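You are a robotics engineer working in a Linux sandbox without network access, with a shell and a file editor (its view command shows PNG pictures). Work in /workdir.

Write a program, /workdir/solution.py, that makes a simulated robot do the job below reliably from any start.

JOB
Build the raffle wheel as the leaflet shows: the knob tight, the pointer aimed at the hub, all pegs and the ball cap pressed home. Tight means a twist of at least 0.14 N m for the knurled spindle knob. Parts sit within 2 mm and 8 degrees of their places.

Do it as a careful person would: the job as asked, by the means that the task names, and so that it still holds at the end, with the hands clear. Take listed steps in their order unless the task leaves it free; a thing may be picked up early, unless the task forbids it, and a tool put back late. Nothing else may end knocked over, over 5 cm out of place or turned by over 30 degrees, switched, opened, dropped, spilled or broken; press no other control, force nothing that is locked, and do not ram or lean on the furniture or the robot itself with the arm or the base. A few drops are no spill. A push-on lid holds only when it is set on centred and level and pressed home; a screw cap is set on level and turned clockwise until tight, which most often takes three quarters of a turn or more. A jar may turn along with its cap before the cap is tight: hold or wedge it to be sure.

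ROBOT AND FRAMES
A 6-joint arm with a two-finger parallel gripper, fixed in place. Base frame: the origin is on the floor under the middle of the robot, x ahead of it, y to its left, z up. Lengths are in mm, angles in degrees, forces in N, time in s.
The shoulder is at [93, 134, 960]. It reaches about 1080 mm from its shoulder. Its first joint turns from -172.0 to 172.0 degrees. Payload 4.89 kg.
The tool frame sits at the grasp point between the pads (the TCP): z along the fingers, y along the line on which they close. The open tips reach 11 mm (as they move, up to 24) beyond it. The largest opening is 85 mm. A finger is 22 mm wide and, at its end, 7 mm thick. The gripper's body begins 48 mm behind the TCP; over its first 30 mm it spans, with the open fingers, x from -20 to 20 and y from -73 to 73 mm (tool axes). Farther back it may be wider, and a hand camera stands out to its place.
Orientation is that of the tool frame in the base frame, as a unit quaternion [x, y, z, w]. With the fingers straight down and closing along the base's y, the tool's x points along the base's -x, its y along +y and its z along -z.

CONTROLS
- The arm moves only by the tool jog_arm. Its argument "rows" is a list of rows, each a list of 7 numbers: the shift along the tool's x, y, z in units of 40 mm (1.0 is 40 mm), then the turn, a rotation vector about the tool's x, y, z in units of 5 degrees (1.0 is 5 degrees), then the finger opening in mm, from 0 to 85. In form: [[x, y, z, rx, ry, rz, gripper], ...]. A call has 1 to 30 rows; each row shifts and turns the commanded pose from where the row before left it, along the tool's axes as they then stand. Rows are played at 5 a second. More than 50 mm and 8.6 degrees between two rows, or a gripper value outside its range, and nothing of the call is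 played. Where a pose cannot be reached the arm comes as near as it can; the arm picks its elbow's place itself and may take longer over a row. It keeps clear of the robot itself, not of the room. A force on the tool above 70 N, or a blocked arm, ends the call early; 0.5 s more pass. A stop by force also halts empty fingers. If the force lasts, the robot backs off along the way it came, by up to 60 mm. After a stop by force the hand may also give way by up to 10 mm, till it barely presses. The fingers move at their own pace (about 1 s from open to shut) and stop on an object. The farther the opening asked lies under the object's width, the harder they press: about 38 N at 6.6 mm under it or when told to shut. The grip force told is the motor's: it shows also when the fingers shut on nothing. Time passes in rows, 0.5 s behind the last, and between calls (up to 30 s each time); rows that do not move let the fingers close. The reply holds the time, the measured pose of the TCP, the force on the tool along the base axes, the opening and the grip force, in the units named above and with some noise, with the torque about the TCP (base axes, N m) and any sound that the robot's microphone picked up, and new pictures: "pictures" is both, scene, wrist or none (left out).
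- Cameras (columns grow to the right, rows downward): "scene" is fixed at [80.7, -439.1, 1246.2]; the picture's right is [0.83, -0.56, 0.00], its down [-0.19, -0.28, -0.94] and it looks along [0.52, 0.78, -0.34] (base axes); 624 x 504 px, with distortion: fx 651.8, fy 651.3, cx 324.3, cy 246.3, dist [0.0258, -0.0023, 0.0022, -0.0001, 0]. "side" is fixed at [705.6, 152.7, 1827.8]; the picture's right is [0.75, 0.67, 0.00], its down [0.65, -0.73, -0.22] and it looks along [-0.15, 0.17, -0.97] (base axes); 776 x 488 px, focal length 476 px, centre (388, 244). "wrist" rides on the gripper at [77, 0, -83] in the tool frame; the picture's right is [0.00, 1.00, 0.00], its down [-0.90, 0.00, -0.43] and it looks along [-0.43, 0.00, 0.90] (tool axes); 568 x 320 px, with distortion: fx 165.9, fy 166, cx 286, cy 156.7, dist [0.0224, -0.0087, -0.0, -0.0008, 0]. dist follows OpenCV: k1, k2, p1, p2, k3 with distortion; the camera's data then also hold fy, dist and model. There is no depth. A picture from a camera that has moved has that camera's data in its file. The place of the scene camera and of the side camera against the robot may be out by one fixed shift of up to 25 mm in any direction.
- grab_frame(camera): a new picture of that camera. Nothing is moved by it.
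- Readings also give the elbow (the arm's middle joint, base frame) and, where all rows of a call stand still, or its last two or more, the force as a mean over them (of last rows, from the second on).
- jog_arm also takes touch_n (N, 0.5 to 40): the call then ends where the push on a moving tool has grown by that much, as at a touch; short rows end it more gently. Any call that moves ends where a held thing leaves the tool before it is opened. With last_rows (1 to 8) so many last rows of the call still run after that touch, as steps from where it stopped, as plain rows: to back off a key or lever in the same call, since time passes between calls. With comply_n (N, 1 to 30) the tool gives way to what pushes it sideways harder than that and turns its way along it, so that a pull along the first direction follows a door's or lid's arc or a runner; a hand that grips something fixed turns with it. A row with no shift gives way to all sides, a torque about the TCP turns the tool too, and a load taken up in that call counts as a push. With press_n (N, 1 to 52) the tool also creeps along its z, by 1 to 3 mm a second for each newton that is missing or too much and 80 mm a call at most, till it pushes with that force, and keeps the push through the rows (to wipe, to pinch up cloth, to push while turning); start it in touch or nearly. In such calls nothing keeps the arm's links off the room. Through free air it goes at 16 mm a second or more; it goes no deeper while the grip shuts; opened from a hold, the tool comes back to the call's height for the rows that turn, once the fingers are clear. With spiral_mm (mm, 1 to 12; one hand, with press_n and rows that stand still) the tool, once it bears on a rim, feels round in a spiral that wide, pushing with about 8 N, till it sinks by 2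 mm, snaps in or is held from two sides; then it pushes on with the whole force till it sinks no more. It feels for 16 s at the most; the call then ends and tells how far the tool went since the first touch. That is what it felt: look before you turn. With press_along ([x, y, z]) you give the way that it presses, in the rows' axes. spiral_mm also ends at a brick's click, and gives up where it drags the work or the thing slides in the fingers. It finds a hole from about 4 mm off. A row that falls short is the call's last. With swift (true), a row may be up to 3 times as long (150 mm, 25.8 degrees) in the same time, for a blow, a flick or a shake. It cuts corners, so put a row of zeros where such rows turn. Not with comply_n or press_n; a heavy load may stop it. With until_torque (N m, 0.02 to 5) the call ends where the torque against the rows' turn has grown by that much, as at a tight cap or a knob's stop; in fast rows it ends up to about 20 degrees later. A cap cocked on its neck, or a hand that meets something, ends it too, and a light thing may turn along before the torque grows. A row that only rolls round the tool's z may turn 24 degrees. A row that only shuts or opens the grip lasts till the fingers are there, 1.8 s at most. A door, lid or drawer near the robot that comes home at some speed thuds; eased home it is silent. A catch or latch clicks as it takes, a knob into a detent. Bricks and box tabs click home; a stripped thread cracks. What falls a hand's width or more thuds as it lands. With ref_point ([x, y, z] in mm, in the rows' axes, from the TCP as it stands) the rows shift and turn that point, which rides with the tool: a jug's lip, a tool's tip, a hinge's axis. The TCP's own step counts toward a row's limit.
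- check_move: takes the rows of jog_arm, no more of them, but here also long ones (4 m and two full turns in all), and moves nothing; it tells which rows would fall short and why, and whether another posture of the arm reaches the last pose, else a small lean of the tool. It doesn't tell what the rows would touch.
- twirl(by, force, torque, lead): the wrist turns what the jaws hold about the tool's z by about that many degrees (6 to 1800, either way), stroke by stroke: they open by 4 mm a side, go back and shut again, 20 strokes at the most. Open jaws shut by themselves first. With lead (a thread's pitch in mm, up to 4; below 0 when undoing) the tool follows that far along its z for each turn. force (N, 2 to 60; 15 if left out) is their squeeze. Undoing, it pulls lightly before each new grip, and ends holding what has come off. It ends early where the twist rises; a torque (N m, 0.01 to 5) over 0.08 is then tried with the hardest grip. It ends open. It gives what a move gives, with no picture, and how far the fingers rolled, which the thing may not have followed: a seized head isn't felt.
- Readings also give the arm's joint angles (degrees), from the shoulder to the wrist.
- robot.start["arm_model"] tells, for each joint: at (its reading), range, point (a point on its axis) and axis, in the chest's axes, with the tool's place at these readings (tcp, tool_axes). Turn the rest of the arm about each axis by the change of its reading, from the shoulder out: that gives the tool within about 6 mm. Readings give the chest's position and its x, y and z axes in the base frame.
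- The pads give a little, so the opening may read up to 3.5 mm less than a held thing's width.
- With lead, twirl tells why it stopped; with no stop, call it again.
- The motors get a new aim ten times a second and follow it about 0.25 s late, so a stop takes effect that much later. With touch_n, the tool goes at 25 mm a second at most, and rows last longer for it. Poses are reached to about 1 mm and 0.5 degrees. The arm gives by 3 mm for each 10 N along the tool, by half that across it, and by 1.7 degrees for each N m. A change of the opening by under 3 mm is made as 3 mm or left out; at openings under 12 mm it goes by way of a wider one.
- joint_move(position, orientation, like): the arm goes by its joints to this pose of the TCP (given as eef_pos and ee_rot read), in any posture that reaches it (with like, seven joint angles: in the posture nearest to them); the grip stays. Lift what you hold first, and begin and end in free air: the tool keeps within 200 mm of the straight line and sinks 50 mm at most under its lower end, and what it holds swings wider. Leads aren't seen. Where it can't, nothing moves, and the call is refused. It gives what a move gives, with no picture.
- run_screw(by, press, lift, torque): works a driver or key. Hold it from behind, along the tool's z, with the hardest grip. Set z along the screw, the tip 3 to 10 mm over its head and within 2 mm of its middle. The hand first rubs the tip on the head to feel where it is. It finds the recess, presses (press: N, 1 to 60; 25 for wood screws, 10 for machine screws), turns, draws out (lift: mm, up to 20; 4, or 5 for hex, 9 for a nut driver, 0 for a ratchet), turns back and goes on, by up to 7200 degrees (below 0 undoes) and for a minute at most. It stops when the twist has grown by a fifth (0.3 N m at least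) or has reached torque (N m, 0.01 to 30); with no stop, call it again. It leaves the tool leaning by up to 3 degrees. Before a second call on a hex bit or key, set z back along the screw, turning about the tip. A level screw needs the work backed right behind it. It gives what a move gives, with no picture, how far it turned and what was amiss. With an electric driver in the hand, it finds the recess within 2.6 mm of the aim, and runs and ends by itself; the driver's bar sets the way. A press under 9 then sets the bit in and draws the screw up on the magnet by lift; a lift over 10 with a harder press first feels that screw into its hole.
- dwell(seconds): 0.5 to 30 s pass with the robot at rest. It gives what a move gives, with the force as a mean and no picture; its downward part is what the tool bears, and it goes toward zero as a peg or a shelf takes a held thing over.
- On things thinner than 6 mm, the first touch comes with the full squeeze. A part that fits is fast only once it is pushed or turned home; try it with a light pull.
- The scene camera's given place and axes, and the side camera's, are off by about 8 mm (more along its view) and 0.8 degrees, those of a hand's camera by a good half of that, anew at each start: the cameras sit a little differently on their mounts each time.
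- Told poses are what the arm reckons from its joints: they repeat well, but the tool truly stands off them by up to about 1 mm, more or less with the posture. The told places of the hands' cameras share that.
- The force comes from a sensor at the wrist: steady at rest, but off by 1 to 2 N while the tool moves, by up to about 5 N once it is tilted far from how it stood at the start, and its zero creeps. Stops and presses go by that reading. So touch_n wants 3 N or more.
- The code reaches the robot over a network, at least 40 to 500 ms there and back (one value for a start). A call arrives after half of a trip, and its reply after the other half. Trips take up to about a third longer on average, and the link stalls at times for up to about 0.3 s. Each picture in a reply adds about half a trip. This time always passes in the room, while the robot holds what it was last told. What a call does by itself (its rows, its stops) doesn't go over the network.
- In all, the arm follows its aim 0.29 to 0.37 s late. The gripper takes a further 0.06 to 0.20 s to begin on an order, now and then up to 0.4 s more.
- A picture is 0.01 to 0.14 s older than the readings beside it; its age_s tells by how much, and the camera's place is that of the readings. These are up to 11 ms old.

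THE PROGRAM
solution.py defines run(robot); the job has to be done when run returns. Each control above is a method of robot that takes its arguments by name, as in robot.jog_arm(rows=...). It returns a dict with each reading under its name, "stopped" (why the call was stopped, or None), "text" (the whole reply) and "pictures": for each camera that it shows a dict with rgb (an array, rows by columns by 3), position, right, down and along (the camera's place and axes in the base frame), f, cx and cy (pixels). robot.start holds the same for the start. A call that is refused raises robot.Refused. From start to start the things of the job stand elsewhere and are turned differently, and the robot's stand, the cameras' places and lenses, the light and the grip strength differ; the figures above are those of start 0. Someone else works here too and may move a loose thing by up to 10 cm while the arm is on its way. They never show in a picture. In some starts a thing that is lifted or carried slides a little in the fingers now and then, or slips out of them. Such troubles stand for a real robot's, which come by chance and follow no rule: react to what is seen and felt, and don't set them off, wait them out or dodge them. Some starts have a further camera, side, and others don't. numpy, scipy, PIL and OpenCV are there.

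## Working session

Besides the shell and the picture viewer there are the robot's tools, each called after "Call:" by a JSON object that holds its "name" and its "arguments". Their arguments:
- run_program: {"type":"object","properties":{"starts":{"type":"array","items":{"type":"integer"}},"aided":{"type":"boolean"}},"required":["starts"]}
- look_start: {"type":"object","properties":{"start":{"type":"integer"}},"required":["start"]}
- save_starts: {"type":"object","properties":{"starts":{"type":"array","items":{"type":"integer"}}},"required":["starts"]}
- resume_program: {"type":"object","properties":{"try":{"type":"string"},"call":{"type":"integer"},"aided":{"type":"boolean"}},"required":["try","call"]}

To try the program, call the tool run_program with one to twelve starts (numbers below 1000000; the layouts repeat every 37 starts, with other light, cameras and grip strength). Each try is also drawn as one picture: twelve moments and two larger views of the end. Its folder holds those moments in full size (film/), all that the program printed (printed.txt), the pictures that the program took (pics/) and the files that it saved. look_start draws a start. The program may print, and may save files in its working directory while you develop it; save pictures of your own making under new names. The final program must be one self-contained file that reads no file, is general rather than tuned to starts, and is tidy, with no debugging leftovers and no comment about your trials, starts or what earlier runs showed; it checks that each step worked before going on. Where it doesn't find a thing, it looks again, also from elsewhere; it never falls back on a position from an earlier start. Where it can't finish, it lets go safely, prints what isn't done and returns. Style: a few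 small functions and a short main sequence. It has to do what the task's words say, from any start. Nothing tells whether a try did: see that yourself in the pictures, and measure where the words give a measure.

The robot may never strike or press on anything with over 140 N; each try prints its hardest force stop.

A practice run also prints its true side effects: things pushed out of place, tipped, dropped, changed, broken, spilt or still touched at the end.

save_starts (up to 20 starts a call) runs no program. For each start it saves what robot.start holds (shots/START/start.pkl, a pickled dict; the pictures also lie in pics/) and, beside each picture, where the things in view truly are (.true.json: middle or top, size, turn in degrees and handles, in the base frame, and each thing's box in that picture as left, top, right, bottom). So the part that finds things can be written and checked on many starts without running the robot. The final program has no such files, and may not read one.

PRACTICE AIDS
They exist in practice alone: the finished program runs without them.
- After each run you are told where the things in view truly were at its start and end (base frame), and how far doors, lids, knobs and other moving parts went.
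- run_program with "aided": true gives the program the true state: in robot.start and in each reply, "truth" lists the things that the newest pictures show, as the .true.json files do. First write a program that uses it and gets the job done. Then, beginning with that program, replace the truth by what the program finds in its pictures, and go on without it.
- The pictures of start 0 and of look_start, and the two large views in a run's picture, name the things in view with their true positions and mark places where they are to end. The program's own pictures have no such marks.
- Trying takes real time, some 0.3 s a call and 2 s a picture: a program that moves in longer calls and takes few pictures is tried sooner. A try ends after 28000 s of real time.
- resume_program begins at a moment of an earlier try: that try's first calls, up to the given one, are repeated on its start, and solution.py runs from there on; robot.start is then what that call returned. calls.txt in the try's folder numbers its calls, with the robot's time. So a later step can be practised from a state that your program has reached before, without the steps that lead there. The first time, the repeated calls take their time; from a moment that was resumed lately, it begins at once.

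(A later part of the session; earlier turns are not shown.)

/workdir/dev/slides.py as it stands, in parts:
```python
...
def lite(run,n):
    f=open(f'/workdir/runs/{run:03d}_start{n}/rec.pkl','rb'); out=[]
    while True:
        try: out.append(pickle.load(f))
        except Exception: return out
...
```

Call:
{"name": "run_program", "arguments": {"starts": [331,341,342,343,344,345,346,347,348,349,350,351], "aided": true}}

```text
start 331: the program ran to its end; ended at 1514 s after 739 calls; force stops 0; side effects: none; picture: runs/036_start331/film.png
truly, at the start (base frame, mm): raffle wheel base middle [500.0, 440.0, 790.0], turned 0.0 degrees; brass thrust collar middle [939.0, 285.0, 755.0], turned 16.0 degrees; number wheel middle [114.0, 378.0, 766.0], turned 105.0 degrees; blue fibre washer middle [484.0, 257.0, 752.0], turned -71.0 degrees; green pillar middle [620.0, 253.0, 765.0], turned 141.0 degrees; brass pointer middle [848.0, 355.0, 755.0], turned 37.0 degrees; knurled spindle knob middle [797.0, 257.0, 760.0], turned -72.0 degrees; wheel peg middle [721.0, 459.0, 772.0], turned 0.0 degrees; wheel peg middle [784.0, 388.0, 756.0], turned -66.0 degrees; wheel peg middle [848.0, 414.0, 756.0], turned -93.0 degrees; wheel peg middle [962.0, 489.0, 756.0], turned 12.0 degrees; wheel peg middle [691.0, 533.0, 756.0], turned 91.0 degrees; wheel peg middle [767.0, 505.0, 772.0], turned 0.0 degrees; wheel peg middle [813.0, 505.0, 772.0], turned 0.0 degrees; wheel peg middle [977.0, 413.0, 756.0], turned 40.0 degrees; wheel peg middle [721.0, 551.0, 772.0], turned 0.0 degrees
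truly, at the end (base frame, mm): raffle wheel base middle [500.0, 439.0, 790.0], turned 0.0 degrees; brass thrust collar middle [475.0, 440.0, 776.0], turned -129.0 degrees; number wheel middle [475.0, 440.0, 797.0], turned 151.0 degrees; blue fibre washer middle [475.0, 440.0, 815.0], turned -59.0 degrees; green pillar middle [625.0, 440.0, 786.0], turned 180.0 degrees; brass pointer middle [614.0, 440.0, 806.0], turned 0.0 degrees; knurled spindle knob middle [475.0, 439.0, 829.0], turned -65.0 degrees; wheel peg middle [721.0, 459.0, 772.0], turned 3.0 degrees; wheel peg middle [784.0, 388.0, 756.0], turned -66.0 degrees; wheel peg middle [848.0, 414.0, 756.0], turned -93.0 degrees; wheel peg middle [404.0, 507.0, 801.0], turned -128.0 degrees; wheel peg middle [691.0, 533.0, 756.0], turned 91.0 degrees; wheel peg middle [767.0, 505.0, 772.0], turned 0.0 degrees; wheel peg middle [813.0, 505.0, 772.0], turned 0.0 degrees; wheel peg middle [503.0, 346.0, 801.0], turned -59.0 degrees; wheel peg middle [721.0, 551.0, 772.0], turned 0.0 degrees
drops wheel collar peg peg
Setback: STAGED collar
Setback: STAGED wheel
Setback: no washer was found
Setback: STAGED peg
Setback: STAGED peg
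The raffle wheel is built.
cpu 278

start 341: the program ran to its end; ended at 1803 s after 885 calls; force stops 0; side effects: none; picture: runs/036_start341/film.png
truly, at the start (base frame, mm): raffle wheel base middle [388.0, 371.0, 790.0], turned 98.0 degrees; brass thrust collar middle [803.0, 397.0, 755.0], turned 153.0 degrees; number wheel middle [82.0, 386.0, 766.0], turned -95.0 degrees; blue fibre washer middle [612.0, 399.0, 752.0], turned -96.0 degrees; green pillar middle [821.0, 474.0, 765.0], turned 155.0 degrees; brass pointer middle [714.0, 347.0, 755.0], turned -19.0 degrees; knurled spindle knob middle [709.0, 257.0, 760.0], turned -132.0 degrees; wheel peg middle [571.0, 468.0, 756.0], turned -105.0 degrees; wheel peg middle [652.0, 367.0, 756.0], turned 85.0 degrees; wheel peg middle [713.0, 459.0, 772.0], turned 0.0 degrees; wheel peg middle [759.0, 459.0, 772.0], turned 0.0 degrees; wheel peg middle [621.0, 505.0, 772.0], turned 0.0 degrees; wheel peg middle [667.0, 505.0, 772.0], turned 0.0 degrees; wheel peg middle [713.0, 505.0, 772.0], turned 0.0 degrees; wheel peg middle [759.0, 505.0, 772.0], turned 0.0 degrees; wheel peg middle [592.0, 552.0, 756.0], turned 157.0 degrees
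truly, at the end (base frame, mm): raffle wheel base middle [387.0, 371.0, 790.0], turned 98.0 degrees; brass thrust collar middle [391.0, 347.0, 776.0], turned 89.0 degrees; number wheel middle [390.0, 347.0, 797.0], turned -144.0 degrees; blue fibre washer middle [391.0, 347.0, 815.0], turned -94.0 degrees; green pillar middle [369.0, 495.0, 786.0], turned 9.0 degrees; brass pointer middle [371.0, 484.0, 806.0], turned 99.0 degrees; knurled spindle knob middle [391.0, 347.0, 829.0], turned 75.0 degrees; wheel peg middle [504.0, 529.0, 756.0], turned -19.0 degrees; wheel peg middle [299.0, 311.0, 801.0], turned 97.0 degrees; wheel peg middle [713.0, 459.0, 772.0], turned 0.0 degrees; wheel peg middle [759.0, 459.0, 772.0], turned 0.0 degrees; wheel peg middle [621.0, 505.0, 772.0], turned 0.0 degrees; wheel peg middle [667.0, 505.0, 772.0], turned 0.0 degrees; wheel peg middle [713.0, 505.0, 772.0], turned 0.0 degrees; wheel peg middle [481.0, 382.0, 801.0], turned 22.0 degrees; wheel peg middle [592.0, 552.0, 756.0], turned 157.0 degrees
drops wheel collar knob peg peg pillar pointer
Setback: STAGED collar
Setback: STAGED wheel
Setback: STAGED knob
Setback: STAGED peg
Setback: STAGED peg
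Setback: the peg is not where it was
Setback: STAGED pillar
Setback: STAGED pointer
The raffle wheel is built.
cpu 476

start 342: the program ran to its end; ended at 2798 s after 1392 calls; force stops 0; side effects: none; picture: runs/036_start342/film.png
truly, at the start (base frame, mm): raffle wheel base middle [450.0, 490.0, 790.0], turned 0.0 degrees; brass thrust collar middle [790.0, 387.0, 755.0], turned 116.0 degrees; number wheel middle [110.0, 457.0, 766.0], turned 13.0 degrees; blue fibre washer middle [876.0, 545.0, 752.0], turned 80.0 degrees; green pillar middle [726.0, 395.0, 765.0], turned 19.0 degrees; brass pointer middle [702.0, 332.0, 755.0], turned -166.0 degrees; knurled spindle knob middle [777.0, 294.0, 760.0], turned 116.0 degrees; wheel peg middle [649.0, 415.0, 756.0], turned -150.0 degrees; wheel peg middle [710.0, 446.0, 756.0], turned -130.0 degrees; wheel peg middle [796.0, 461.0, 756.0], turned 48.0 degrees; wheel peg middle [940.0, 565.0, 756.0], turned 119.0 degrees; wheel peg middle [671.0, 555.0, 772.0], turned 0.0 degrees; wheel peg middle [717.0, 555.0, 772.0], turned 0.0 degrees; wheel peg middle [763.0, 555.0, 772.0], turned 0.0 degrees; wheel peg middle [882.0, 479.0, 756.0], turned 91.0 degrees; wheel peg middle [671.0, 601.0, 772.0], turned 0.0 degrees
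truly, at the end (base frame, mm): raffle wheel base middle [449.0, 490.0, 790.0], turned 0.0 degrees; brass thrust collar middle [424.0, 491.0, 776.0], turned -164.0 degrees; number wheel middle [424.0, 490.0, 797.0], turned 2.0 degrees; blue fibre washer middle [424.0, 490.0, 815.0], turned 161.0 degrees; green pillar middle [574.0, 490.0, 786.0], turned 90.0 degrees; brass pointer middle [563.0, 490.0, 806.0], turned 0.0 degrees; knurled spindle knob middle [424.0, 490.0, 829.0], turned -48.0 degrees; wheel peg middle [620.0, 379.0, 756.0], turned 43.0 degrees; wheel peg middle [704.0, 474.0, 756.0], turned -46.0 degrees; wheel peg middle [357.0, 419.0, 801.0], turned -69.0 degrees; wheel peg middle [809.0, 469.0, 756.0], turned -16.0 degrees; wheel peg middle [671.0, 555.0, 772.0], turned 0.0 degrees; wheel peg middle [717.0, 555.0, 772.0], turned 0.0 degrees; wheel peg middle [763.0, 555.0, 772.0], turned 0.0 degrees; wheel peg middle [495.0, 424.0, 801.0], turned -103.0 degrees; wheel peg middle [671.0, 601.0, 772.0], turned 0.0 degrees
drops wheel collar knob peg pillar pointer
Setback: STAGED collar
Setback: STAGED wheel
Setback: stopped in row 4: the held thing left the tool; the commanded pose is now the measured one
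Setback: STAGED knob
Setback: the knob did not get tight
Setback: STAGED peg
Setback: STAGED pillar
Setback: STAGED pointer
Setback: the arm fell short
Setback: no pointer was found
The raffle wheel is built.
cpu 740

start 343: the program ran to its end; ended at 2013 s after 958 calls; force stops 0; side effects: none; picture: runs/036_start343/film.png
truly, at the start (base frame, mm): raffle wheel base middle [379.0, 485.0, 790.0], turned -1.0 degrees; brass thrust collar middle [598.0, 383.0, 755.0], turned -89.0 degrees; number wheel middle [69.0, 450.0, 766.0], turned -11.0 degrees; blue fibre washer middle [850.0, 572.0, 752.0], turned -2.0 degrees; green pillar middle [441.0, 325.0, 765.0], turned -151.0 degrees; brass pointer middle [721.0, 368.0, 755.0], turned 12.0 degrees; knurled spindle knob middle [795.0, 387.0, 760.0], turned -129.0 degrees; wheel peg middle [599.0, 473.0, 756.0], turned -158.0 degrees; wheel peg middle [568.0, 343.0, 756.0], turned 173.0 degrees; wheel peg middle [675.0, 424.0, 756.0], turned 147.0 degrees; wheel peg middle [719.0, 453.0, 756.0], turned -97.0 degrees; wheel peg middle [621.0, 555.0, 772.0], turned 0.0 degrees; wheel peg middle [667.0, 555.0, 772.0], turned 0.0 degrees; wheel peg middle [713.0, 555.0, 772.0], turned 0.0 degrees; wheel peg middle [841.0, 500.0, 756.0], turned 170.0 degrees; wheel peg middle [621.0, 601.0, 772.0], turned 0.0 degrees
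truly, at the end (base frame, mm): raffle wheel base middle [379.0, 485.0, 790.0], turned -1.0 degrees; brass thrust collar middle [354.0, 486.0, 776.0], turned -61.0 degrees; number wheel middle [354.0, 485.0, 797.0], turned -91.0 degrees; blue fibre washer middle [354.0, 485.0, 815.0], turned -88.0 degrees; green pillar middle [504.0, 484.0, 786.0], turned -180.0 degrees; brass pointer middle [492.0, 484.0, 806.0], turned -1.0 degrees; knurled spindle knob middle [354.0, 485.0, 829.0], turned -116.0 degrees; wheel peg middle [793.0, 388.0, 756.0], turned -180.0 degrees; wheel peg middle [382.0, 579.0, 801.0], turned 158.0 degrees; wheel peg middle [259.0, 462.0, 801.0], turned 163.0 degrees; wheel peg middle [719.0, 453.0, 756.0], turned -97.0 degrees; wheel peg middle [621.0, 556.0, 772.0], turned -1.0 degrees; wheel peg middle [672.0, 561.0, 775.0], turned 9.0 degrees; wheel peg middle [713.0, 555.0, 772.0], turned 0.0 degrees; wheel peg middle [66.0, 446.0, 756.0], turned -87.0 degrees; wheel peg middle [621.0, 602.0, 772.0], turned -1.0 degrees
drops wheel collar washer knob pointer
Setback: STAGED collar
Setback: STAGED wheel
Setback: STAGED washer
Setback: the washer is not in the fingers
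Setback: STAGED knob
Setback: STAGED pointer
The raffle wheel is built.
cpu 302

start 344: the program ran to its end; ended at 2125 s after 1142 calls; force stops 0; side effects: none; picture: runs/036_start344/film.png
truly, at the start (base frame, mm): raffle wheel base middle [506.0, 435.0, 790.0], turned -1.0 degrees; brass thrust collar middle [615.0, 242.0, 755.0], turned 4.0 degrees; number wheel middle [163.0, 407.0, 766.0], turned -58.0 degrees; blue fibre washer middle [554.0, 257.0, 752.0], turned -66.0 degrees; green pillar middle [697.0, 408.0, 765.0], turned 15.0 degrees; brass pointer middle [868.0, 389.0, 755.0], turned 122.0 degrees; knurled spindle knob middle [854.0, 246.0, 760.0], turned -61.0 degrees; wheel peg middle [765.0, 374.0, 756.0], turned 174.0 degrees; wheel peg middle [767.0, 459.0, 772.0], turned 0.0 degrees; wheel peg middle [794.0, 300.0, 756.0], turned -2.0 degrees; wheel peg middle [996.0, 386.0, 756.0], turned -34.0 degrees; wheel peg middle [721.0, 505.0, 772.0], turned 0.0 degrees; wheel peg middle [767.0, 505.0, 772.0], turned 0.0 degrees; wheel peg middle [813.0, 505.0, 772.0], turned 0.0 degrees; wheel peg middle [954.0, 485.0, 756.0], turned 42.0 degrees; wheel peg middle [721.0, 551.0, 772.0], turned 0.0 degrees
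truly, at the end (base frame, mm): raffle wheel base middle [505.0, 434.0, 790.0], turned -2.0 degrees; brass thrust collar middle [480.0, 435.0, 776.0], turned 60.0 degrees; number wheel middle [480.0, 435.0, 797.0], turned -30.0 degrees; blue fibre washer middle [480.0, 435.0, 815.0], turned 5.0 degrees; green pillar middle [629.0, 430.0, 786.0], turned -1.0 degrees; brass pointer middle [619.0, 430.0, 806.0], turned -1.0 degrees; knurled spindle knob middle [480.0, 435.0, 829.0], turned -12.0 degrees; wheel peg middle [797.0, 300.0, 756.0], turned 46.0 degrees; wheel peg middle [767.0, 459.0, 772.0], turned 0.0 degrees; wheel peg middle [455.0, 340.0, 801.0], turned -69.0 degrees; wheel peg middle [505.0, 340.0, 801.0], turned -44.0 degrees; wheel peg middle [721.0, 505.0, 772.0], turned 0.0 degrees; wheel peg middle [767.0, 505.0, 772.0], turned 0.0 degrees; wheel peg middle [813.0, 505.0, 772.0], turned 0.0 degrees; wheel peg middle [601.0, 400.0, 777.0], turned -16.0 degrees; wheel peg middle [721.0, 551.0, 772.0], turned 0.0 degrees
drops wheel washer peg pillar pointer cap
Setback: STAGED wheel
Setback: STAGED washer
Setback: STAGED peg
Setback: STAGED pillar
Setback: the pillar did not go home
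Setback: STAGED pointer
Setback: STAGED cap
The raffle wheel is built.
cpu 366

start 345: the program ran to its end; ended at 1635 s after 816 calls; force stops 0; side effects: none; picture: runs/036_start345/film.png
truly, at the start (base frame, mm): raffle wheel base middle [450.0, 490.0, 790.0], turned 0.0 degrees; brass thrust collar middle [696.0, 315.0, 755.0], turned -49.0 degrees; number wheel middle [86.0, 451.0, 766.0], turned 4.0 degrees; blue fibre washer middle [878.0, 427.0, 752.0], turned -122.0 degrees; green pillar middle [481.0, 302.0, 765.0], turned 23.0 degrees; brass pointer middle [730.0, 425.0, 755.0], turned 32.0 degrees; knurled spindle knob middle [841.0, 319.0, 760.0], turned -108.0 degrees; wheel peg middle [648.0, 453.0, 756.0], turned 119.0 degrees; wheel peg middle [653.0, 392.0, 756.0], turned 19.0 degrees; wheel peg middle [763.0, 509.0, 772.0], turned 0.0 degrees; wheel peg middle [790.0, 427.0, 756.0], turned -180.0 degrees; wheel peg middle [631.0, 518.0, 756.0], turned -101.0 degrees; wheel peg middle [717.0, 555.0, 772.0], turned 0.0 degrees; wheel peg middle [763.0, 555.0, 772.0], turned 0.0 degrees; wheel peg middle [902.0, 511.0, 756.0], turned 170.0 degrees; wheel peg middle [632.0, 586.0, 756.0], turned 162.0 degrees
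truly, at the end (base frame, mm): raffle wheel base middle [450.0, 489.0, 790.0], turned 0.0 degrees; brass thrust collar middle [425.0, 490.0, 776.0], turned -8.0 degrees; number wheel middle [425.0, 490.0, 797.0], turned -31.0 degrees; blue fibre washer middle [425.0, 490.0, 815.0], turned 102.0 degrees; green pillar middle [575.0, 489.0, 786.0], turned 90.0 degrees; brass pointer middle [563.0, 489.0, 806.0], turned 0.0 degrees; knurled spindle knob middle [425.0, 489.0, 829.0], turned -92.0 degrees; wheel peg middle [648.0, 453.0, 756.0], turned 119.0 degrees; wheel peg middle [449.0, 395.0, 801.0], turned -73.0 degrees; wheel peg middle [763.0, 509.0, 772.0], turned 0.0 degrees; wheel peg middle [790.0, 427.0, 756.0], turned -180.0 degrees; wheel peg middle [631.0, 518.0, 756.0], turned -101.0 degrees; wheel peg middle [717.0, 555.0, 772.0], turned 0.0 degrees; wheel peg middle [763.0, 555.0, 772.0], turned 0.0 degrees; wheel peg middle [331.0, 516.0, 801.0], turned -108.0 degrees; wheel peg middle [812.0, 350.0, 756.0], turned 45.0 degrees
drops wheel washer peg peg
Setback: STAGED wheel
Setback: STAGED washer
Setback: STAGED peg
Setback: STAGED peg
The raffle wheel is built.
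cpu 244

start 346: the program ran to its end; ended at 2183 s after 988 calls; force stops 0; side effects: none; picture: runs/036_start346/film.png
truly, at the start (base frame, mm): raffle wheel base middle [453.0, 432.0, 790.0], turned -1.0 degrees; brass thrust collar middle [720.0, 303.0, 755.0], turned 0.0 degrees; number wheel middle [100.0, 429.0, 766.0], turned 3.0 degrees; blue fibre washer middle [524.0, 249.0, 752.0], turned -33.0 degrees; green pillar middle [676.0, 253.0, 765.0], turned 135.0 degrees; brass pointer middle [716.0, 364.0, 755.0], turned 20.0 degrees; knurled spindle knob middle [840.0, 275.0, 760.0], turned -83.0 degrees; wheel peg middle [688.0, 421.0, 756.0], turned -77.0 degrees; wheel peg middle [787.0, 410.0, 756.0], turned -178.0 degrees; wheel peg middle [763.0, 459.0, 772.0], turned 0.0 degrees; wheel peg middle [865.0, 467.0, 756.0], turned -91.0 degrees; wheel peg middle [641.0, 518.0, 756.0], turned 62.0 degrees; wheel peg middle [717.0, 505.0, 772.0], turned 0.0 degrees; wheel peg middle [763.0, 505.0, 772.0], turned 0.0 degrees; wheel peg middle [809.0, 505.0, 772.0], turned 0.0 degrees; wheel peg middle [671.0, 551.0, 772.0], turned 0.0 degrees
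truly, at the end (base frame, mm): raffle wheel base middle [453.0, 432.0, 790.0], turned -1.0 degrees; brass thrust collar middle [428.0, 432.0, 776.0], turned -31.0 degrees; number wheel middle [428.0, 432.0, 797.0], turned -62.0 degrees; blue fibre washer middle [428.0, 432.0, 815.0], turned 11.0 degrees; green pillar middle [578.0, 430.0, 786.0], turned 89.0 degrees; brass pointer middle [566.0, 431.0, 806.0], turned -1.0 degrees; knurled spindle knob middle [428.0, 432.0, 829.0], turned -59.0 degrees; wheel peg middle [522.0, 404.0, 800.0], turned 14.0 degrees; wheel peg middle [405.0, 527.0, 801.0], turned 89.0 degrees; wheel peg middle [763.0, 459.0, 772.0], turned 0.0 degrees; wheel peg middle [526.0, 254.0, 756.0], turned 45.0 degrees; wheel peg middle [641.0, 518.0, 756.0], turned 62.0 degrees; wheel peg middle [717.0, 505.0, 772.0], turned 0.0 degrees; wheel peg middle [763.0, 505.0, 772.0], turned 0.0 degrees; wheel peg middle [809.0, 505.0, 772.0], turned 0.0 degrees; wheel peg middle [671.0, 551.0, 772.0], turned 0.0 degrees
drops wheel collar washer knob peg
Setback: STAGED collar
Setback: the collar is not in the fingers
Setback: STAGED wheel
Setback: STAGED washer
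Setback: STAGED knob
Setback: STAGED peg
Setback: stopped in row 4: the held thing left the tool; the commanded pose is now the measured one
Setback: the cap is not where it was
The raffle wheel is built.
cpu 361

start 347: the program ran to its end; ended at 2431 s after 1208 calls; force stops 0; side effects: none; picture: runs/036_start347/film.png
truly, at the start (base frame, mm): raffle wheel base middle [400.0, 440.0, 790.0], turned 0.0 degrees; brass thrust collar middle [622.0, 257.0, 755.0], turned -150.0 degrees; number wheel middle [84.0, 383.0, 766.0], turned 15.0 degrees; blue fibre washer middle [882.0, 521.0, 752.0], turned 10.0 degrees; green pillar middle [552.0, 265.0, 765.0], turned -140.0 degrees; brass pointer middle [770.0, 361.0, 755.0], turned 10.0 degrees; knurled spindle knob middle [663.0, 349.0, 760.0], turned -131.0 degrees; wheel peg middle [592.0, 406.0, 756.0], turned 166.0 degrees; wheel peg middle [670.0, 407.0, 756.0], turned -165.0 degrees; wheel peg middle [713.0, 459.0, 772.0], turned 0.0 degrees; wheel peg middle [852.0, 442.0, 756.0], turned -180.0 degrees; wheel peg middle [621.0, 505.0, 772.0], turned 0.0 degrees; wheel peg middle [667.0, 505.0, 772.0], turned 0.0 degrees; wheel peg middle [713.0, 505.0, 772.0], turned 0.0 degrees; wheel peg middle [805.0, 439.0, 756.0], turned -58.0 degrees; wheel peg middle [621.0, 551.0, 772.0], turned 0.0 degrees
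truly, at the end (base frame, mm): raffle wheel base middle [400.0, 440.0, 790.0], turned 0.0 degrees; brass thrust collar middle [375.0, 439.0, 776.0], turned -123.0 degrees; number wheel middle [375.0, 439.0, 797.0], turned 56.0 degrees; blue fibre washer middle [375.0, 439.0, 815.0], turned -119.0 degrees; green pillar middle [524.0, 440.0, 786.0], turned -90.0 degrees; brass pointer middle [513.0, 439.0, 806.0], turned 0.0 degrees; knurled spindle knob middle [375.0, 440.0, 829.0], turned -92.0 degrees; wheel peg middle [626.0, 431.0, 756.0], turned -88.0 degrees; wheel peg middle [356.0, 535.0, 801.0], turned 170.0 degrees; wheel peg middle [706.0, 476.0, 772.0], turned -10.0 degrees; wheel peg middle [663.0, 349.0, 756.0], turned 180.0 degrees; wheel peg middle [624.0, 538.0, 772.0], turned -10.0 degrees; wheel peg middle [669.0, 529.0, 772.0], turned -10.0 degrees; wheel peg middle [714.0, 522.0, 772.0], turned -10.0 degrees; wheel peg middle [827.0, 523.0, 756.0], turned -92.0 degrees; wheel peg middle [632.0, 583.0, 772.0], turned -10.0 degrees
drops wheel collar pillar pointer cap
Setback: STAGED collar
Setback: STAGED wheel
Setback: stopped in row 9: the held thing left the tool; the commanded pose is now the measured one
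Setback: STAGED pillar
Setback: STAGED pointer
Setback: there was no room to grip the pointer
Setback: there was no room to grip the pointer
Setback: STAGED cap
The raffle wheel is built.
cpu 418

start 348: the program ran to its end; ended at 1673 s after 697 calls; force stops 0; side effects: none; picture: runs/036_start348/film.png
truly, at the start (base frame, mm): raffle wheel base middle [458.0, 439.0, 790.0], turned -43.0 degrees; brass thrust collar middle [708.0, 1.0, 755.0], turned 145.0 degrees; number wheel middle [204.0, 652.0, 766.0], turned -132.0 degrees; blue fibre washer middle [406.0, 218.0, 752.0], turned 9.0 degrees; green pillar middle [696.0, 69.0, 765.0], turned -62.0 degrees; brass pointer middle [647.0, 159.0, 755.0], turned -45.0 degrees; knurled spindle knob middle [604.0, 118.0, 760.0], turned -82.0 degrees; wheel peg middle [595.0, 212.0, 756.0], turned 155.0 degrees; wheel peg middle [690.0, 242.0, 772.0], turned -45.0 degrees; wheel peg middle [681.0, 189.0, 756.0], turned 153.0 degrees; wheel peg middle [629.0, 71.0, 756.0], turned 50.0 degrees; wheel peg middle [566.0, 276.0, 756.0], turned 100.0 degrees; wheel peg middle [723.0, 274.0, 772.0], turned -45.0 degrees; wheel peg middle [755.0, 242.0, 772.0], turned -45.0 degrees; wheel peg middle [836.0, 169.0, 756.0], turned 94.0 degrees; wheel peg middle [690.0, 362.0, 756.0], turned -77.0 degrees
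truly, at the end (base frame, mm): raffle wheel base middle [458.0, 439.0, 790.0], turned -43.0 degrees; brass thrust collar middle [440.0, 456.0, 776.0], turned -128.0 degrees; number wheel middle [440.0, 456.0, 797.0], turned 168.0 degrees; blue fibre washer middle [440.0, 456.0, 815.0], turned -27.0 degrees; green pillar middle [550.0, 354.0, 786.0], turned -43.0 degrees; brass pointer middle [541.0, 362.0, 806.0], turned -43.0 degrees; knurled spindle knob middle [440.0, 456.0, 829.0], turned -9.0 degrees; wheel peg middle [541.0, 210.0, 756.0], turned -115.0 degrees; wheel peg middle [690.0, 242.0, 772.0], turned -45.0 degrees; wheel peg middle [681.0, 189.0, 756.0], turned 153.0 degrees; wheel peg middle [629.0, 71.0, 756.0], turned 50.0 degrees; wheel peg middle [566.0, 276.0, 756.0], turned 100.0 degrees; wheel peg middle [723.0, 274.0, 772.0], turned -45.0 degrees; wheel peg middle [755.0, 242.0, 772.0], turned -45.0 degrees; wheel peg middle [353.0, 501.0, 801.0], turned -177.0 degrees; wheel peg middle [629.0, 546.0, 756.0], turned -111.0 degrees
drops wheel peg peg
Setback: STAGED wheel
Setback: STAGED peg
Setback: STAGED peg
The raffle wheel is built.
cpu 228

start 349: the program ran to its end; ended at 2521 s after 1126 calls; force stops 0; side effects: rw peg7 on the floor; picture: runs/036_start349/film.png
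truly, at the start (base frame, mm): raffle wheel base middle [559.0, 205.0, 790.0], turned -45.0 degrees; brass thrust collar middle [539.0, -26.0, 755.0], turned -112.0 degrees; number wheel middle [292.0, 416.0, 766.0], turned -35.0 degrees; blue fibre washer middle [680.0, -173.0, 752.0], turned 25.0 degrees; green pillar middle [869.0, -103.0, 765.0], turned 129.0 degrees; brass pointer middle [720.0, -73.0, 755.0], turned -42.0 degrees; knurled spindle knob middle [633.0, -94.0, 760.0], turned -153.0 degrees; wheel peg middle [610.0, -9.0, 756.0], turned -3.0 degrees; wheel peg middle [704.0, 5.0, 756.0], turned -21.0 degrees; wheel peg middle [793.0, -3.0, 772.0], turned -45.0 degrees; wheel peg middle [749.0, -114.0, 756.0], turned -135.0 degrees; wheel peg middle [761.0, 95.0, 772.0], turned -45.0 degrees; wheel peg middle [793.0, 62.0, 772.0], turned -45.0 degrees; wheel peg middle [826.0, 30.0, 772.0], turned -45.0 degrees; wheel peg middle [816.0, -166.0, 756.0], turned 87.0 degrees; wheel peg middle [793.0, 127.0, 772.0], turned -45.0 degrees
truly, at the end (base frame, mm): raffle wheel base middle [558.0, 206.0, 790.0], turned -45.0 degrees; brass thrust collar middle [541.0, 223.0, 776.0], turned -105.0 degrees; number wheel middle [540.0, 224.0, 797.0], turned -72.0 degrees; blue fibre washer middle [541.0, 224.0, 815.0], turned 67.0 degrees; green pillar middle [647.0, 117.0, 786.0], turned 45.0 degrees; brass pointer middle [638.0, 125.0, 806.0], turned -46.0 degrees; knurled spindle knob middle [541.0, 223.0, 829.0], turned -55.0 degrees; wheel peg middle [708.0, 122.0, 756.0], turned -42.0 degrees; wheel peg middle [594.0, 142.0, 801.0], turned -113.0 degrees; wheel peg middle [793.0, -3.0, 772.0], turned -45.0 degrees; wheel peg middle [749.0, -114.0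, 756.0], turned -135.0 degrees; wheel peg middle [761.0, 95.0, 772.0], turned -45.0 degrees; wheel peg middle [793.0, 62.0, 772.0], turned -45.0 degrees; wheel peg middle [826.0, 30.0, 772.0], turned -45.0 degrees; wheel peg middle [457.0, -413.0, 6.0], turned 18.0 degrees; wheel peg middle [793.0, 127.0, 772.0], turned -45.0 degrees
drops wheel knob peg pillar cap
Setback: STAGED wheel
Setback: STAGED knob
Setback: the peg is not in the fingers
Setback: STAGED peg
Setback: the peg is not in the fingers
Setback: the peg is not in the fingers
Setback: STAGED pillar
Setback: STAGED cap
The raffle wheel is built.
cpu 423

start 350: the program ran to its end; ended at 1328 s after 632 calls; force stops 0; side effects: none; picture: runs/036_start350/film.png
truly, at the start (base frame, mm): raffle wheel base middle [563.0, 179.0, 790.0], turned -49.0 degrees; brass thrust collar middle [772.0, -199.0, 755.0], turned -74.0 degrees; number wheel middle [267.0, 413.0, 766.0], turned -39.0 degrees; blue fibre washer middle [541.0, -79.0, 752.0], turned -150.0 degrees; green pillar middle [809.0, -245.0, 765.0], turned -9.0 degrees; brass pointer middle [736.0, -131.0, 755.0], turned 27.0 degrees; knurled spindle knob middle [666.0, -48.0, 760.0], turned 166.0 degrees; wheel peg middle [691.0, -2.0, 756.0], turned -44.0 degrees; wheel peg middle [761.0, 30.0, 772.0], turned -45.0 degrees; wheel peg middle [739.0, -19.0, 756.0], turned -130.0 degrees; wheel peg middle [795.0, -72.0, 756.0], turned 26.0 degrees; wheel peg middle [761.0, 95.0, 772.0], turned -45.0 degrees; wheel peg middle [793.0, 62.0, 772.0], turned -45.0 degrees; wheel peg middle [826.0, 30.0, 772.0], turned -45.0 degrees; wheel peg middle [888.0, -57.0, 756.0], turned -86.0 degrees; wheel peg middle [793.0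, 127.0, 772.0], turned -45.0 degrees
truly, at the end (base frame, mm): raffle wheel base middle [563.0, 180.0, 790.0], turned -49.0 degrees; brass thrust collar middle [547.0, 199.0, 776.0], turned -56.0 degrees; number wheel middle [546.0, 199.0, 797.0], turned -141.0 degrees; blue fibre washer middle [546.0, 199.0, 815.0], turned -84.0 degrees; green pillar middle [644.0, 86.0, 786.0], turned 41.0 degrees; brass pointer middle [637.0, 94.0, 806.0], turned -49.0 degrees; knurled spindle knob middle [546.0, 199.0, 829.0], turned -164.0 degrees; wheel peg middle [691.0, -2.0, 756.0], turned -90.0 degrees; wheel peg middle [761.0, 30.0, 772.0], turned -45.0 degrees; wheel peg middle [739.0, -19.0, 756.0], turned -130.0 degrees; wheel peg middle [449.0, 208.0, 801.0], turned 85.0 degrees; wheel peg middle [772.0, -199.0, 756.0], turned -44.0 degrees; wheel peg middle [793.0, 62.0, 772.0], turned -45.0 degrees; wheel peg middle [826.0, 30.0, 772.0], turned -45.0 degrees; wheel peg middle [506.0, 288.0, 801.0], turned -140.0 degrees; wheel peg middle [793.0, 127.0, 772.0], turned -45.0 degrees
drops wheel peg
Setback: STAGED wheel
Setback: STAGED peg
The raffle wheel is built.
cpu 236

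start 351: the program ran to its end; ended at 1758 s after 866 calls; force stops 0; side effects: none; picture: runs/036_start351/film.png
truly, at the start (base frame, mm): raffle wheel base middle [391.0, 471.0, 790.0], turned 0.0 degrees; brass thrust collar middle [472.0, 307.0, 755.0], turned -6.0 degrees; number wheel middle [2.0, 450.0, 766.0], turned -59.0 degrees; blue fibre washer middle [881.0, 473.0, 752.0], turned 91.0 degrees; green pillar middle [590.0, 370.0, 765.0], turned 64.0 degrees; brass pointer middle [752.0, 397.0, 755.0], turned 180.0 degrees; knurled spindle knob middle [691.0, 337.0, 760.0], turned 64.0 degrees; wheel peg middle [621.0, 509.0, 772.0], turned 0.0 degrees; wheel peg middle [586.0, 319.0, 756.0], turned -176.0 degrees; wheel peg middle [674.0, 434.0, 756.0], turned -104.0 degrees; wheel peg middle [797.0, 457.0, 756.0], turned 112.0 degrees; wheel peg middle [582.0, 553.0, 756.0], turned 23.0 degrees; wheel peg middle [667.0, 555.0, 772.0], turned 0.0 degrees; wheel peg middle [713.0, 555.0, 772.0], turned 0.0 degrees; wheel peg middle [759.0, 555.0, 772.0], turned 0.0 degrees; wheel peg middle [590.0, 588.0, 756.0], turned -94.0 degrees
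truly, at the end (base frame, mm): raffle wheel base middle [391.0, 471.0, 790.0], turned 0.0 degrees; brass thrust collar middle [365.0, 471.0, 776.0], turned 15.0 degrees; number wheel middle [366.0, 471.0, 797.0], turned -91.0 degrees; blue fibre washer middle [366.0, 471.0, 815.0], turned 149.0 degrees; green pillar middle [515.0, 470.0, 786.0], turned 179.0 degrees; brass pointer middle [505.0, 470.0, 806.0], turned 0.0 degrees; knurled spindle knob middle [366.0, 471.0, 829.0], turned 133.0 degrees; wheel peg middle [621.0, 509.0, 772.0], turned 0.0 degrees; wheel peg middle [586.0, 319.0, 756.0], turned -176.0 degrees; wheel peg middle [460.0, 444.0, 801.0], turned -59.0 degrees; wheel peg middle [797.0, 457.0, 756.0], turned 112.0 degrees; wheel peg middle [339.0, 377.0, 801.0], turned -62.0 degrees; wheel peg middle [667.0, 555.0, 772.0], turned 0.0 degrees; wheel peg middle [713.0, 555.0, 772.0], turned 0.0 degrees; wheel peg middle [759.0, 555.0, 772.0], turned 0.0 degrees; wheel peg middle [590.0, 588.0, 756.0], turned -94.0 degrees
drops wheel collar washer pillar cap
Setback: the arm fell short
Setback: the arm fell short
Setback: STAGED collar
Setback: STAGED wheel
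Setback: STAGED washer
Setback: STAGED pillar
Setback: STAGED cap
The raffle wheel is built.
cpu 424
```

```bash
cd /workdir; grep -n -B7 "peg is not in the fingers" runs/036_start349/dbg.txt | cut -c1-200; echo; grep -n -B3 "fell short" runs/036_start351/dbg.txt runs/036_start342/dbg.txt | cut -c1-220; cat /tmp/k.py
```

```text
151-[372 826]    twirl None [-0.  -0.  -1.7]
152-[374 884]    twirl None [ 0.4 -0.4 -4.2]
153-[376 950]    twirl the twist at the wrist rose to the torque asked for [-0.2 -0.2 -7. ]
154-[378 953] peg [587.51 310.52 808.62] False cost 17.57
155-[380 956]   refresh peg 0.57 [3.77 4.13 0.  ] [-0.  0. -0.]
156-[382 958]   refresh peg 0.55 [ 2.03 -0.48 -0.  ] [-0. -0.  0.]
157-[385 965]   grip 0.0 [-0.3, -2.1, -0.2] [-0.01 -0.11  0.47]
158:[385 965] SETBACK the peg is not in the fingers
--
200-[518 1232]  examine peg 0.71 [ 748.28 -113.77  756.24] [(0.72, -0.0)]
201-[524 1245]  examine peg 0.67 [703.08   5.54 756.24] [(0.66, 0.0)]
202-[530 1257]  examine peg 0.66 [707.01 123.25 756.24] [(0.72, -0.0)]
203-[530 1257] peg [488.32 307.13 804.08] False cost 18.43
204-[532 1262]   refresh peg 0.59 [0.58 1.54 0.  ] [0. 0. 0.]
205-[534 1265]   refresh peg 0.43 [-0.07  6.13  0.01] [-0.  0. -0.]
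206-[537 1271]   grip 0.0 [0.0, -2.3, 0.6] [0.77 0.46 0.43]
207:[537 1271] SETBACK the peg is not in the fingers
--
230-[632 1516]  examine peg 0.55 [535.67  66.64 776.64] [(0.59, -0.0)]
231-[632 1516] peg [535.05  64.12 776.64] True cost 124.63
232-[634 1522]   refresh peg 0.51 [-2.01  1.29  0.  ] [-3.86  0.    0.  ]
233-[636 1524]   refresh peg 0.55 [ 0.54 -1.37 -0.01] [ 3.97 -0.   -0.  ]
234-[638 1529]   touched -0.48 20.39
235-[638 1529]   refresh peg 0.54 [-0.36  0.37  0.  ] [ 0.12 -0.   -0.  ]
236-[640 1532]   grip 0.0 [-0.3, -1.7, 0.0] [-0.05 -1.37  0.15]
237:[640 1532] SETBACK the peg is not in the fingers

runs/036_start351/dbg.txt-2-[18 20] fingers 0.81 [ 0.42 -0.02  3.99]
runs/036_start351/dbg.txt-3-[18 20] base [0.73]
runs/036_start351/dbg.txt-4-[18 20] wheel [0.84]
runs/036_start351/dbg.txt:5:[21 32] SETBACK the arm fell short
--
runs/036_start351/dbg.txt-7-[41 55] fingers 0.81 [ 0.41 -0.03  3.99]
runs/036_start351/dbg.txt-8-[41 55] base [0.69]
runs/036_start351/dbg.txt-9-[41 55] wheel [0.78]
runs/036_start351/dbg.txt:10:[44 68] SETBACK the arm fell short
--
runs/036_start342/dbg.txt-463-[1131 2302]  examine pointer 0.17 [ 249.87 1038.54  755.49] [(0.24, 1.0)]
runs/036_start342/dbg.txt-464-[1131 2302] cap 1 [0.9]
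runs/036_start342/dbg.txt-465-[1131 2302] peg 4 [0.71 0.67 0.62]
runs/036_start342/dbg.txt:466:[1132 2310] SETBACK the arm fell short
import sys; sys.path.insert(0,'/workdir/dev')
from slides import *
run,n,a,b=map(int,sys.argv[1:5]); L=lite(run,n); last=None
for i in range(a,b):
    r=L[i][2]
    if 'eef_pos' not in r: continue
    T=pose(r['eef_pos'],Rotation.from_quat(r['ee_rot']).as_rotvec(degrees=True)); tip=carry(T,(0,0,24))
    P=[t for t in r.get('truth') or [] if sys.argv[5] in t['name']]
    t=min(P,key=lambda t:norm(np.array(t['centre'])-tip),default=None)
    w=[(t['centre'],t['tilt']) for t in r.get('truth') or [] if 'number' in t['name']]
    print(i,L[i][3][-4:-2],tip.round(1),'lean',round(np.degrees(np.arcsin(T[2,0]))),r['width'],r['force'],r.get('heard',''),t and (t['centre'],t['tilt']),w)
```

```bash
cd /workdir; grep "standing wheel" runs/036_start349/dbg.txt | awk 'NR%3!=1' | cut -c1-120; echo; for d in runs/036_start3{31,4?,5?}; do echo -n "$d "; grep "standing wheel" $d/dbg.txt | awk 'NR%3!=1' | sed 's/]$//' | awk '{print $NF}' | sort -n | tail -6 | tr '\n' ' '; echo; done; cat > /tmp/w.py <<'E'
import sys,time; sys.path.insert(0,'/workdir/dev')
from slides import *
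for n,I in ((351,(20,21,43,44)),(342,(1130,1132))):
    L=lite(36,n)
    for i in I:
        r=L[i][2]; print(n,i,L[i][0],L[i][3][-4:],r.get('joint angles'),r.get('eef_pos'),r['text'][:300])
E
python /tmp/w.py
```

```text
[72 121] standing wheel [0.19 0.24 0.26 0.26 0.26 0.26 0.27 0.29 0.3  0.33 0.35 0.36]
[72 121] standing wheel [0.13 0.22 0.24 0.26 0.27 0.29 0.31 0.31 0.34 0.34 0.35 0.4 ]
[175 356] standing wheel [0.16 0.18 0.25 0.26 0.26 0.27 0.29 0.3  0.31 0.31 0.32 0.4 ]
[175 356] standing wheel [0.19 0.19 0.22 0.22 0.23 0.24 0.25 0.26 0.27 0.3  0.32 0.33]
[299 597] standing wheel [0.15 0.2  0.25 0.26 0.27 0.28 0.29 0.29 0.3  0.31 0.31 0.32]
[299 597] standing wheel [0.2  0.22 0.22 0.26 0.26 0.27 0.28 0.31 0.32 0.32 0.33 0.46]
[425 1028] standing wheel [0.2  0.23 0.24 0.24 0.24 0.24 0.25 0.26 0.28 0.29 0.33 0.34]
[425 1028] standing wheel [0.17 0.19 0.22 0.23 0.26 0.27 0.28 0.31 0.32 0.32 0.34 0.34]
[506 1194] standing wheel [0.17 0.19 0.2  0.23 0.24 0.26 0.29 0.3  0.32 0.35 0.38 0.46]
[506 1194] standing wheel [0.17 0.21 0.22 0.23 0.24 0.26 0.27 0.28 0.33 0.34 0.35 0.36]
[578 1343] standing wheel [0.17 0.18 0.2  0.21 0.21 0.23 0.24 0.25 0.29 0.3  0.3  0.3 ]
[578 1343] standing wheel [0.19 0.2  0.2  0.21 0.23 0.25 0.27 0.27 0.27 0.3  0.3  0.3 ]
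[680 1592] standing wheel [0.19 0.2  0.22 0.22 0.22 0.23 0.25 0.27 0.27 0.29 0.3  0.33]
[680 1592] standing wheel [0.2  0.22 0.22 0.23 0.24 0.25 0.28 0.3  0.31 0.31 0.33 0.33]
[923 2118] standing wheel [0.17 0.19 0.19 0.2  0.23 0.24 0.29 0.31 0.31 0.36 0.51 0.7 ]
[923 2118] standing wheel [0.17 0.2  0.22 0.24 0.26 0.26 0.27 0.3  0.3  0.32 0.51 0.59]
[1066 2390] standing wheel [0.17 0.19 0.21 0.23 0.25 0.25 0.28 0.32 0.32 0.37 0.46 0.61]
[1066 2390] standing wheel [0.2  0.24 0.25 0.26 0.28 0.31 0.31 0.34 0.36 0.38 0.43 0.55]

runs/036_start331 0.24 0.25 0.27 0.28 0.33 0.36 
runs/036_start341 0.41 0.46 0.46 0.5 0.54 0.55 
runs/036_start342 0.5 0.53 0.55 0.56 0.62 0.63 
runs/036_start343 0.3 0.31 0.31 0.32 0.41 0.47 
runs/036_start344 0.47 0.48 0.53 0.53 0.58 0.59 
runs/036_start345 0.28 0.28 0.29 0.31 0.34 0.37 
runs/036_start346 0.31 0.32 0.37 0.41 0.49 0.5 
runs/036_start347 0.54 0.57 0.58 0.59 0.65 0.67 
runs/036_start348 0.21 0.21 0.24 0.25 0.31 0.32 
runs/036_start349 0.46 0.46 0.55 0.59 0.61 0.7 
runs/036_start350 0.2 0.23 0.24 0.27 0.28 0.29 
runs/036_start351 0.34 0.39 0.47 0.49 0.52 0.63 
351 20 grab_frame ['get_bearings', 'calibrate', 'views_round', 'look'] None None taken
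351 21 jog_arm ['travel', 'travel', 'follow', 'play'] [95.7, -7.6, 0.0, 152.6, 161.7, 110.5, -129.7] [-21.5, 323.0, 871.8] time_s: 32.4
eef_pos: [-21.5, 323.0, 871.8]
ee_rot: [0.908, 0.352, 0.21, -0.084]
force: [-1.0, -1.7, 3.1]
ft_torque: [0.08, 0.09, 0.0]
width: 85.2
gripper_force: 0.1
joint angles: [95.7, -7.6, 0.0, 152.6, 161.7, 110.5, -129.7]
elbow: [59.0, -56.0, 1380.8]
out of reach, approached as far as the arm c
351 43 grab_frame ['get_bearings', 'calibrate', 'views_round', 'look'] None None taken
351 44 jog_arm ['travel', 'travel', 'follow', 'play'] [95.9, -7.5, 0.0, 152.5, 161.7, 110.9, -130.1] [-21.6, 323.2, 872.5] time_s: 68.0
eef_pos: [-21.6, 323.2, 872.5]
ee_rot: [0.906, 0.356, 0.213, -0.084]
force: [-1.3, -1.4, 2.2]
ft_torque: [0.08, 0.01, -0.03]
width: 85.2
gripper_force: 0.1
joint angles: [95.9, -7.5, 0.0, 152.5, 161.7, 110.9, -130.1]
elbow: [59.1, -55.9, 1381.2]
out of reach, approached as far as the ar
342 1130 jog_arm ['travel', 'travel', 'follow', 'play'] [84.3, 80.2, 0.0, 17.4, 125.2, 122.9, -133.7] [156.5, 985.2, 847.0] time_s: 2302.0
eef_pos: [156.5, 985.2, 847.0]
ee_rot: [0.903, 0.239, 0.346, -0.092]
force: [0.7, -3.6, -0.9]
ft_torque: [0.42, 0.04, 0.43]
width: 38.1
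gripper_force: 0.0
joint angles: [84.3, 80.2, 0.0, 17.4, 125.2, 122.9, -133.7]
elbow: [94.9, 417.2, 1033.2]
joints allow a turn about the tool's z of
342 1132 jog_arm ['travel', 'travel', 'follow', 'play'] [84.2, 78.5, 0.0, 3.8, 110.3, 122.6, -134.3] [156.7, 984.2, 963.9] time_s: 2309.9
eef_pos: [156.7, 984.2, 963.9]
ee_rot: [0.902, 0.243, 0.345, -0.094]
force: [0.6, -3.5, -1.1]
ft_torque: [0.44, 0.0, 0.4]
width: 38.1
gripper_force: 0.1
joint angles: [84.2, 78.5, 0.0, 3.8, 110.3, 122.6, -134.3]
elbow: [95.2, 415.1, 1045.0]
out of reach, approached as far as the arm c
```

```bash
cd /workdir; grep -h -A12 "did not snap home" runs/035_start330/dbg.txt | grep "standing wheel" | cut -c1-120; grep -n -B62 "pillar did not go home" runs/036_start344/dbg.txt | grep -v "aimed\|slide 5" | cut -c1-170 | head -50
```

```text
[411 734] standing wheel [0.11 0.12 0.13 0.15 0.15 0.17 0.19 0.22 0.23 0.26 0.3  0.4 ]
[411 734] standing wheel [0.14 0.14 0.16 0.17 0.18 0.2  0.21 0.22 0.23 0.25 0.28 0.52]
[411 734] standing wheel [0.1  0.15 0.16 0.17 0.18 0.22 0.22 0.23 0.26 0.27 0.27 0.39]
308-[750 1560]   in hand 0.83 0.89 0.52 [-0.11  0.    0.66] 1.18
311-[755 1567]    slide 9 37.02 [0.3, 1.4, -1.7]
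312-[755 1567]    try 0.34 -0.38 False [-0.01  0.54 37.02] [0.3, 1.4, -1.7]
313-[757 1569]   in hand 0.86 0.92 0.37 [-0.52  0.    1.  ] 0.71
314-[759 1572]   in hand 0.81 0.86 0.26 [-0.81  0.    1.13] 0.2
315-[759 1572]   pin 0.66 [-0.78  0.83 -0.  ] base 0.87 [-0.75 -0.04 -0.  ]
316-[762 1575]   in hand 0.86 0.91 0.46 [-0.35  0.    0.86] 1.05
319-[767 1583]    slide 9 23.42 [5.2, 1.9, -1.8]
320-[767 1583]    try 0.94 0.31 False [ 0.64 -0.3  23.42] [5.2, 1.9, -1.8]
321-[769 1585]   in hand 0.88 0.93 0.41 [-0.36  0.    0.86] 0.86
322-[771 1587]   in hand 0.82 0.83 0.23 [-0.66  0.    0.95] 0.27
323-[771 1587]   pin 0.7 [-0.52  0.16 -0.  ] base 0.88 [-0.58 -1.48 -0.  ]
324-[774 1591]   in hand 0.81 0.87 0.51 [-0.2   0.    0.71] 1.23
327-[779 1599]    slide 9 22.73 [0.6, 1.0, -0.1]
328-[779 1599]    try -0.51 -0.51 False [-0.    0.21 22.73] [0.6, 1.0, -0.1]
329-[781 1601]   in hand 0.82 0.89 0.59 [-0.19  0.    0.81] 1.34
330-[783 1604]   in hand 0.82 0.87 0.24 [-0.7   0.    1.06] 0.09
331-[783 1604]   pin 0.64 [ 0.49 -1.46 -0.  ] base 0.86 [-0.18 -1.46 -0.  ]
332-[786 1607]   in hand 0.82 0.9 0.47 [-0.43  0.    1.  ] 1.01
335-[791 1615]    slide 9 23.52 [1.9, 3.4, -0.8]
336-[791 1615]    try -0.05 0.3 False [ 0.16  0.59 23.52] [1.9, 3.4, -0.8]
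337-[793 1617]   in hand 0.85 0.91 0.53 [-0.16  0.    0.72] 1.21
338-[795 1620]   in hand 0.84 0.87 0.21 [-0.63  0.    0.9 ] 0.11
339-[795 1620]   pin 0.69 [-0.19 -1.14  0.  ] base 0.86 [-0.8  -0.73 -0.  ]
340-[798 1623]   in hand 0.86 0.91 0.46 [-0.35  0.    0.86] 1.08
343-[803 1629]    slide 9 47.62 [0.8, 2.9, -0.7]
344-[803 1629]    try -1.12 -0.51 False [-0.28  0.27 47.62] [0.8, 2.9, -0.7]
345-[805 1630]   in hand 0.88 0.92 0.41 [-0.36  0.    0.85] 0.87
346-[807 1633]   in hand 0.83 0.86 0.19 [-0.64  0.    0.83] -0.07
347-[807 1633]   pin 0.56 [-0.34 -0.44 -0.  ] base 0.82 [-0.53  0.24 -0.  ]
348-[810 1636]   in hand 0.85 0.91 0.48 [-0.24  0.    0.75] 1.1
351-[815 1643]    slide 9 38.52 [1.7, 2.8, -0.3]
352-[815 1643]    try -0.34 0.92 False [ 0.06  0.27 38.52] [1.7, 2.8, -0.3]
353-[817 1644]   in hand 0.89 0.94 0.4 [-0.5  0.   1. ] 0.82
354-[819 1647]   in hand 0.87 0.89 0.2 [-0.62  0.    0.86] 0.13
355-[819 1647]   pin 0.67 [0.69 0.18 0.  ] base 0.85 [-0.15  0.68 -0.  ]
356-[822 1650]   in hand 0.37 0.88 1.21 [-0.29  0.    1.9 ] 0.74
357-[822 1650]   SLID
360-[827 1657]    slide 9 37.62 [-0.2, 0.7, -0.5]
361-[827 1657]    try 0.68 0.03 False [-0.12 -0.15 37.63] [-0.2, 0.7, -0.5]
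362-[829 1658]   in hand 0.91 0.92 0.16 [-0.41  0.    0.53] 0.37
363-[831 1661]   in hand 0.82 0.83 0.17 [-0.54 -0.    0.6 ] 0.25
364-[831 1661]   pin 0.62 [-0.21  0.34  0.  ] base 0.88 [-0.82  1.05 -0.  ]
365-[834 1664]   in hand 0.86 0.88 0.22 [-0.59  0.    0.75] 0.47
368-[839 1671]    slide 9 37.72 [-0.4, 0.6, -1.1]
369-[839 1671]    try 0.23 -0.2 False [ 0.03 -0.29 37.72] [-0.4, 0.6, -1.1]
370:[840 1672] SETBACK the pillar did not go home
```

```bash
cd /workdir; grep -n -B22 "knob did not get tight" runs/036_start342/dbg.txt | cut -c1-170; grep -n -B8 "washer is not in the fingers" runs/036_start343/dbg.txt | cut -c1-170;  grep -n -B8 "collar is not in the fingers" runs/036_start346/dbg.txt | cut -c1-170
```

```text
194-[537 996] cap 1 [0.86]
195-[537 996] peg 6 [0.71 0.68 0.68 0.66 0.62 0.59 0.37 0.26]
196-[544 1022]  examine peg 0.71 [890.93 585.89 756.49] [(0.83, -0.0)]
197-[550 1034]  examine peg 0.68 [619.86 379.84 756.49] [(0.65, 0.0)]
198-[556 1045]  examine peg 0.68 [704.03 474.87 756.49] [(0.81, -0.0)]
199-[562 1058]  examine peg 0.66 [796.2  461.15 756.49] [(0.88, 0.0)]
200-[569 1073]  examine peg 0.62 [941.33 563.86 756.49] [(0.9, 0.0)]
201-[575 1084]  examine peg 0.59 [882.68 477.58 756.49] [(0.83, -0.0)]
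202-[575 1084] knob [681.99 352.08 760.49] False cost 89.1
203-[577 1088]   refresh knob 0.96 [-0.14 -0.3  -0.  ] [-0.  0. -0.]
204-[579 1090]   refresh knob 0.88 [ 0.17 -0.03  0.01] [-0. -0.  0.]
205-[582 1096]   grip 30.1 [-0.4, -0.1, 0.4] [ 0.53  0.11 -0.32]
206-[584 1097]   in hand 0.21 0.59 2.04 [-2.18  0.    0.91] 7.35
207-[584 1097]   SLID
208-[586 1102]   in hand 0.72 0.8 0.54 [-0.52  0.    0.34] 2.64
209-[586 1102]   pin 0.84 [-0.19 -0.25  0.  ] base 0.72 [ 1.33  0.84 -0.  ]
210-[589 1104]   in hand 0.8 0.88 0.44 [-0.28 -0.   -0.1 ] 1.2
211-[592 1107]    aimed [-0.65 -0.52 13.82]
212-[593 1109]    slide 5 9.84 [-0.4, 1.1, 0.8]
213-[594 1110]    slide 9 9.34 [-0.5, 0.8, -0.6]
214-[594 1110]    try 0.76 0.34 True [ 0.25 -0.02  9.32] [-0.5, 0.8, -0.6]
215-[595 1134]    twirl the grip shut on nothing [ 0.4  1.1 -2.4]
216:[595 1134] SETBACK the knob did not get tight
145-[400 808] comb [0.8  0.79 0.31 0.31]
146-[406 828]  examine washer 0.8 [640.66 533.   768.05] [(0.86, 1.0), (0.87, 1.0)]
147-[406 828] washer [640.86 533.17 768.05] False cost 254.88
148-[409 839]   refresh washer 0.96 [-0.02  0.27 -0.  ] [ 0. -0. -0.]
149-[411 841]   refresh washer 0.96 [ 0.14 -0.07 -0.22] [-0. -0.  0.]
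150-[413 847]   touched -0.87 14.78
151-[413 847]   refresh washer 0.97 [-0.22 -0.   -0.  ] [-0. -0.  0.]
152-[415 850]   grip 0.0 [-1.9, -1.5, 6.5] [0.05 0.38 4.06]
153:[415 850] SETBACK the washer is not in the fingers
64-[186 391]   in hand 0.83 0.96 0.49 [-0.09  0.   -0.47] -1.35
65-[188 395]   in hand 0.81 0.89 0.4 [-0.63 -0.    0.42] 1.59
66-[188 395]   pin 0.69 [-0.64  0.71 -0.  ] base 0.68 [ 0.66 -0.94 -0.  ]
67-[191 399]   in hand 0.82 0.92 0.42 [-0.68 -0.    0.35] 0.8
68-[194 404]    aimed [ 0.41  0.39 59.76]
69-[195 406]    slide 5 45.76 [-0.1, -0.1, -0.2]
70-[196 408]    slide 9 40.96 [0.0, -0.1, 0.8]
71-[196 408]    try -0.29 -0.48 False [-0.46 -0.37 40.96] [0.0, -0.1, 0.8]
72:[196 408] SETBACK the collar is not in the fingers
```

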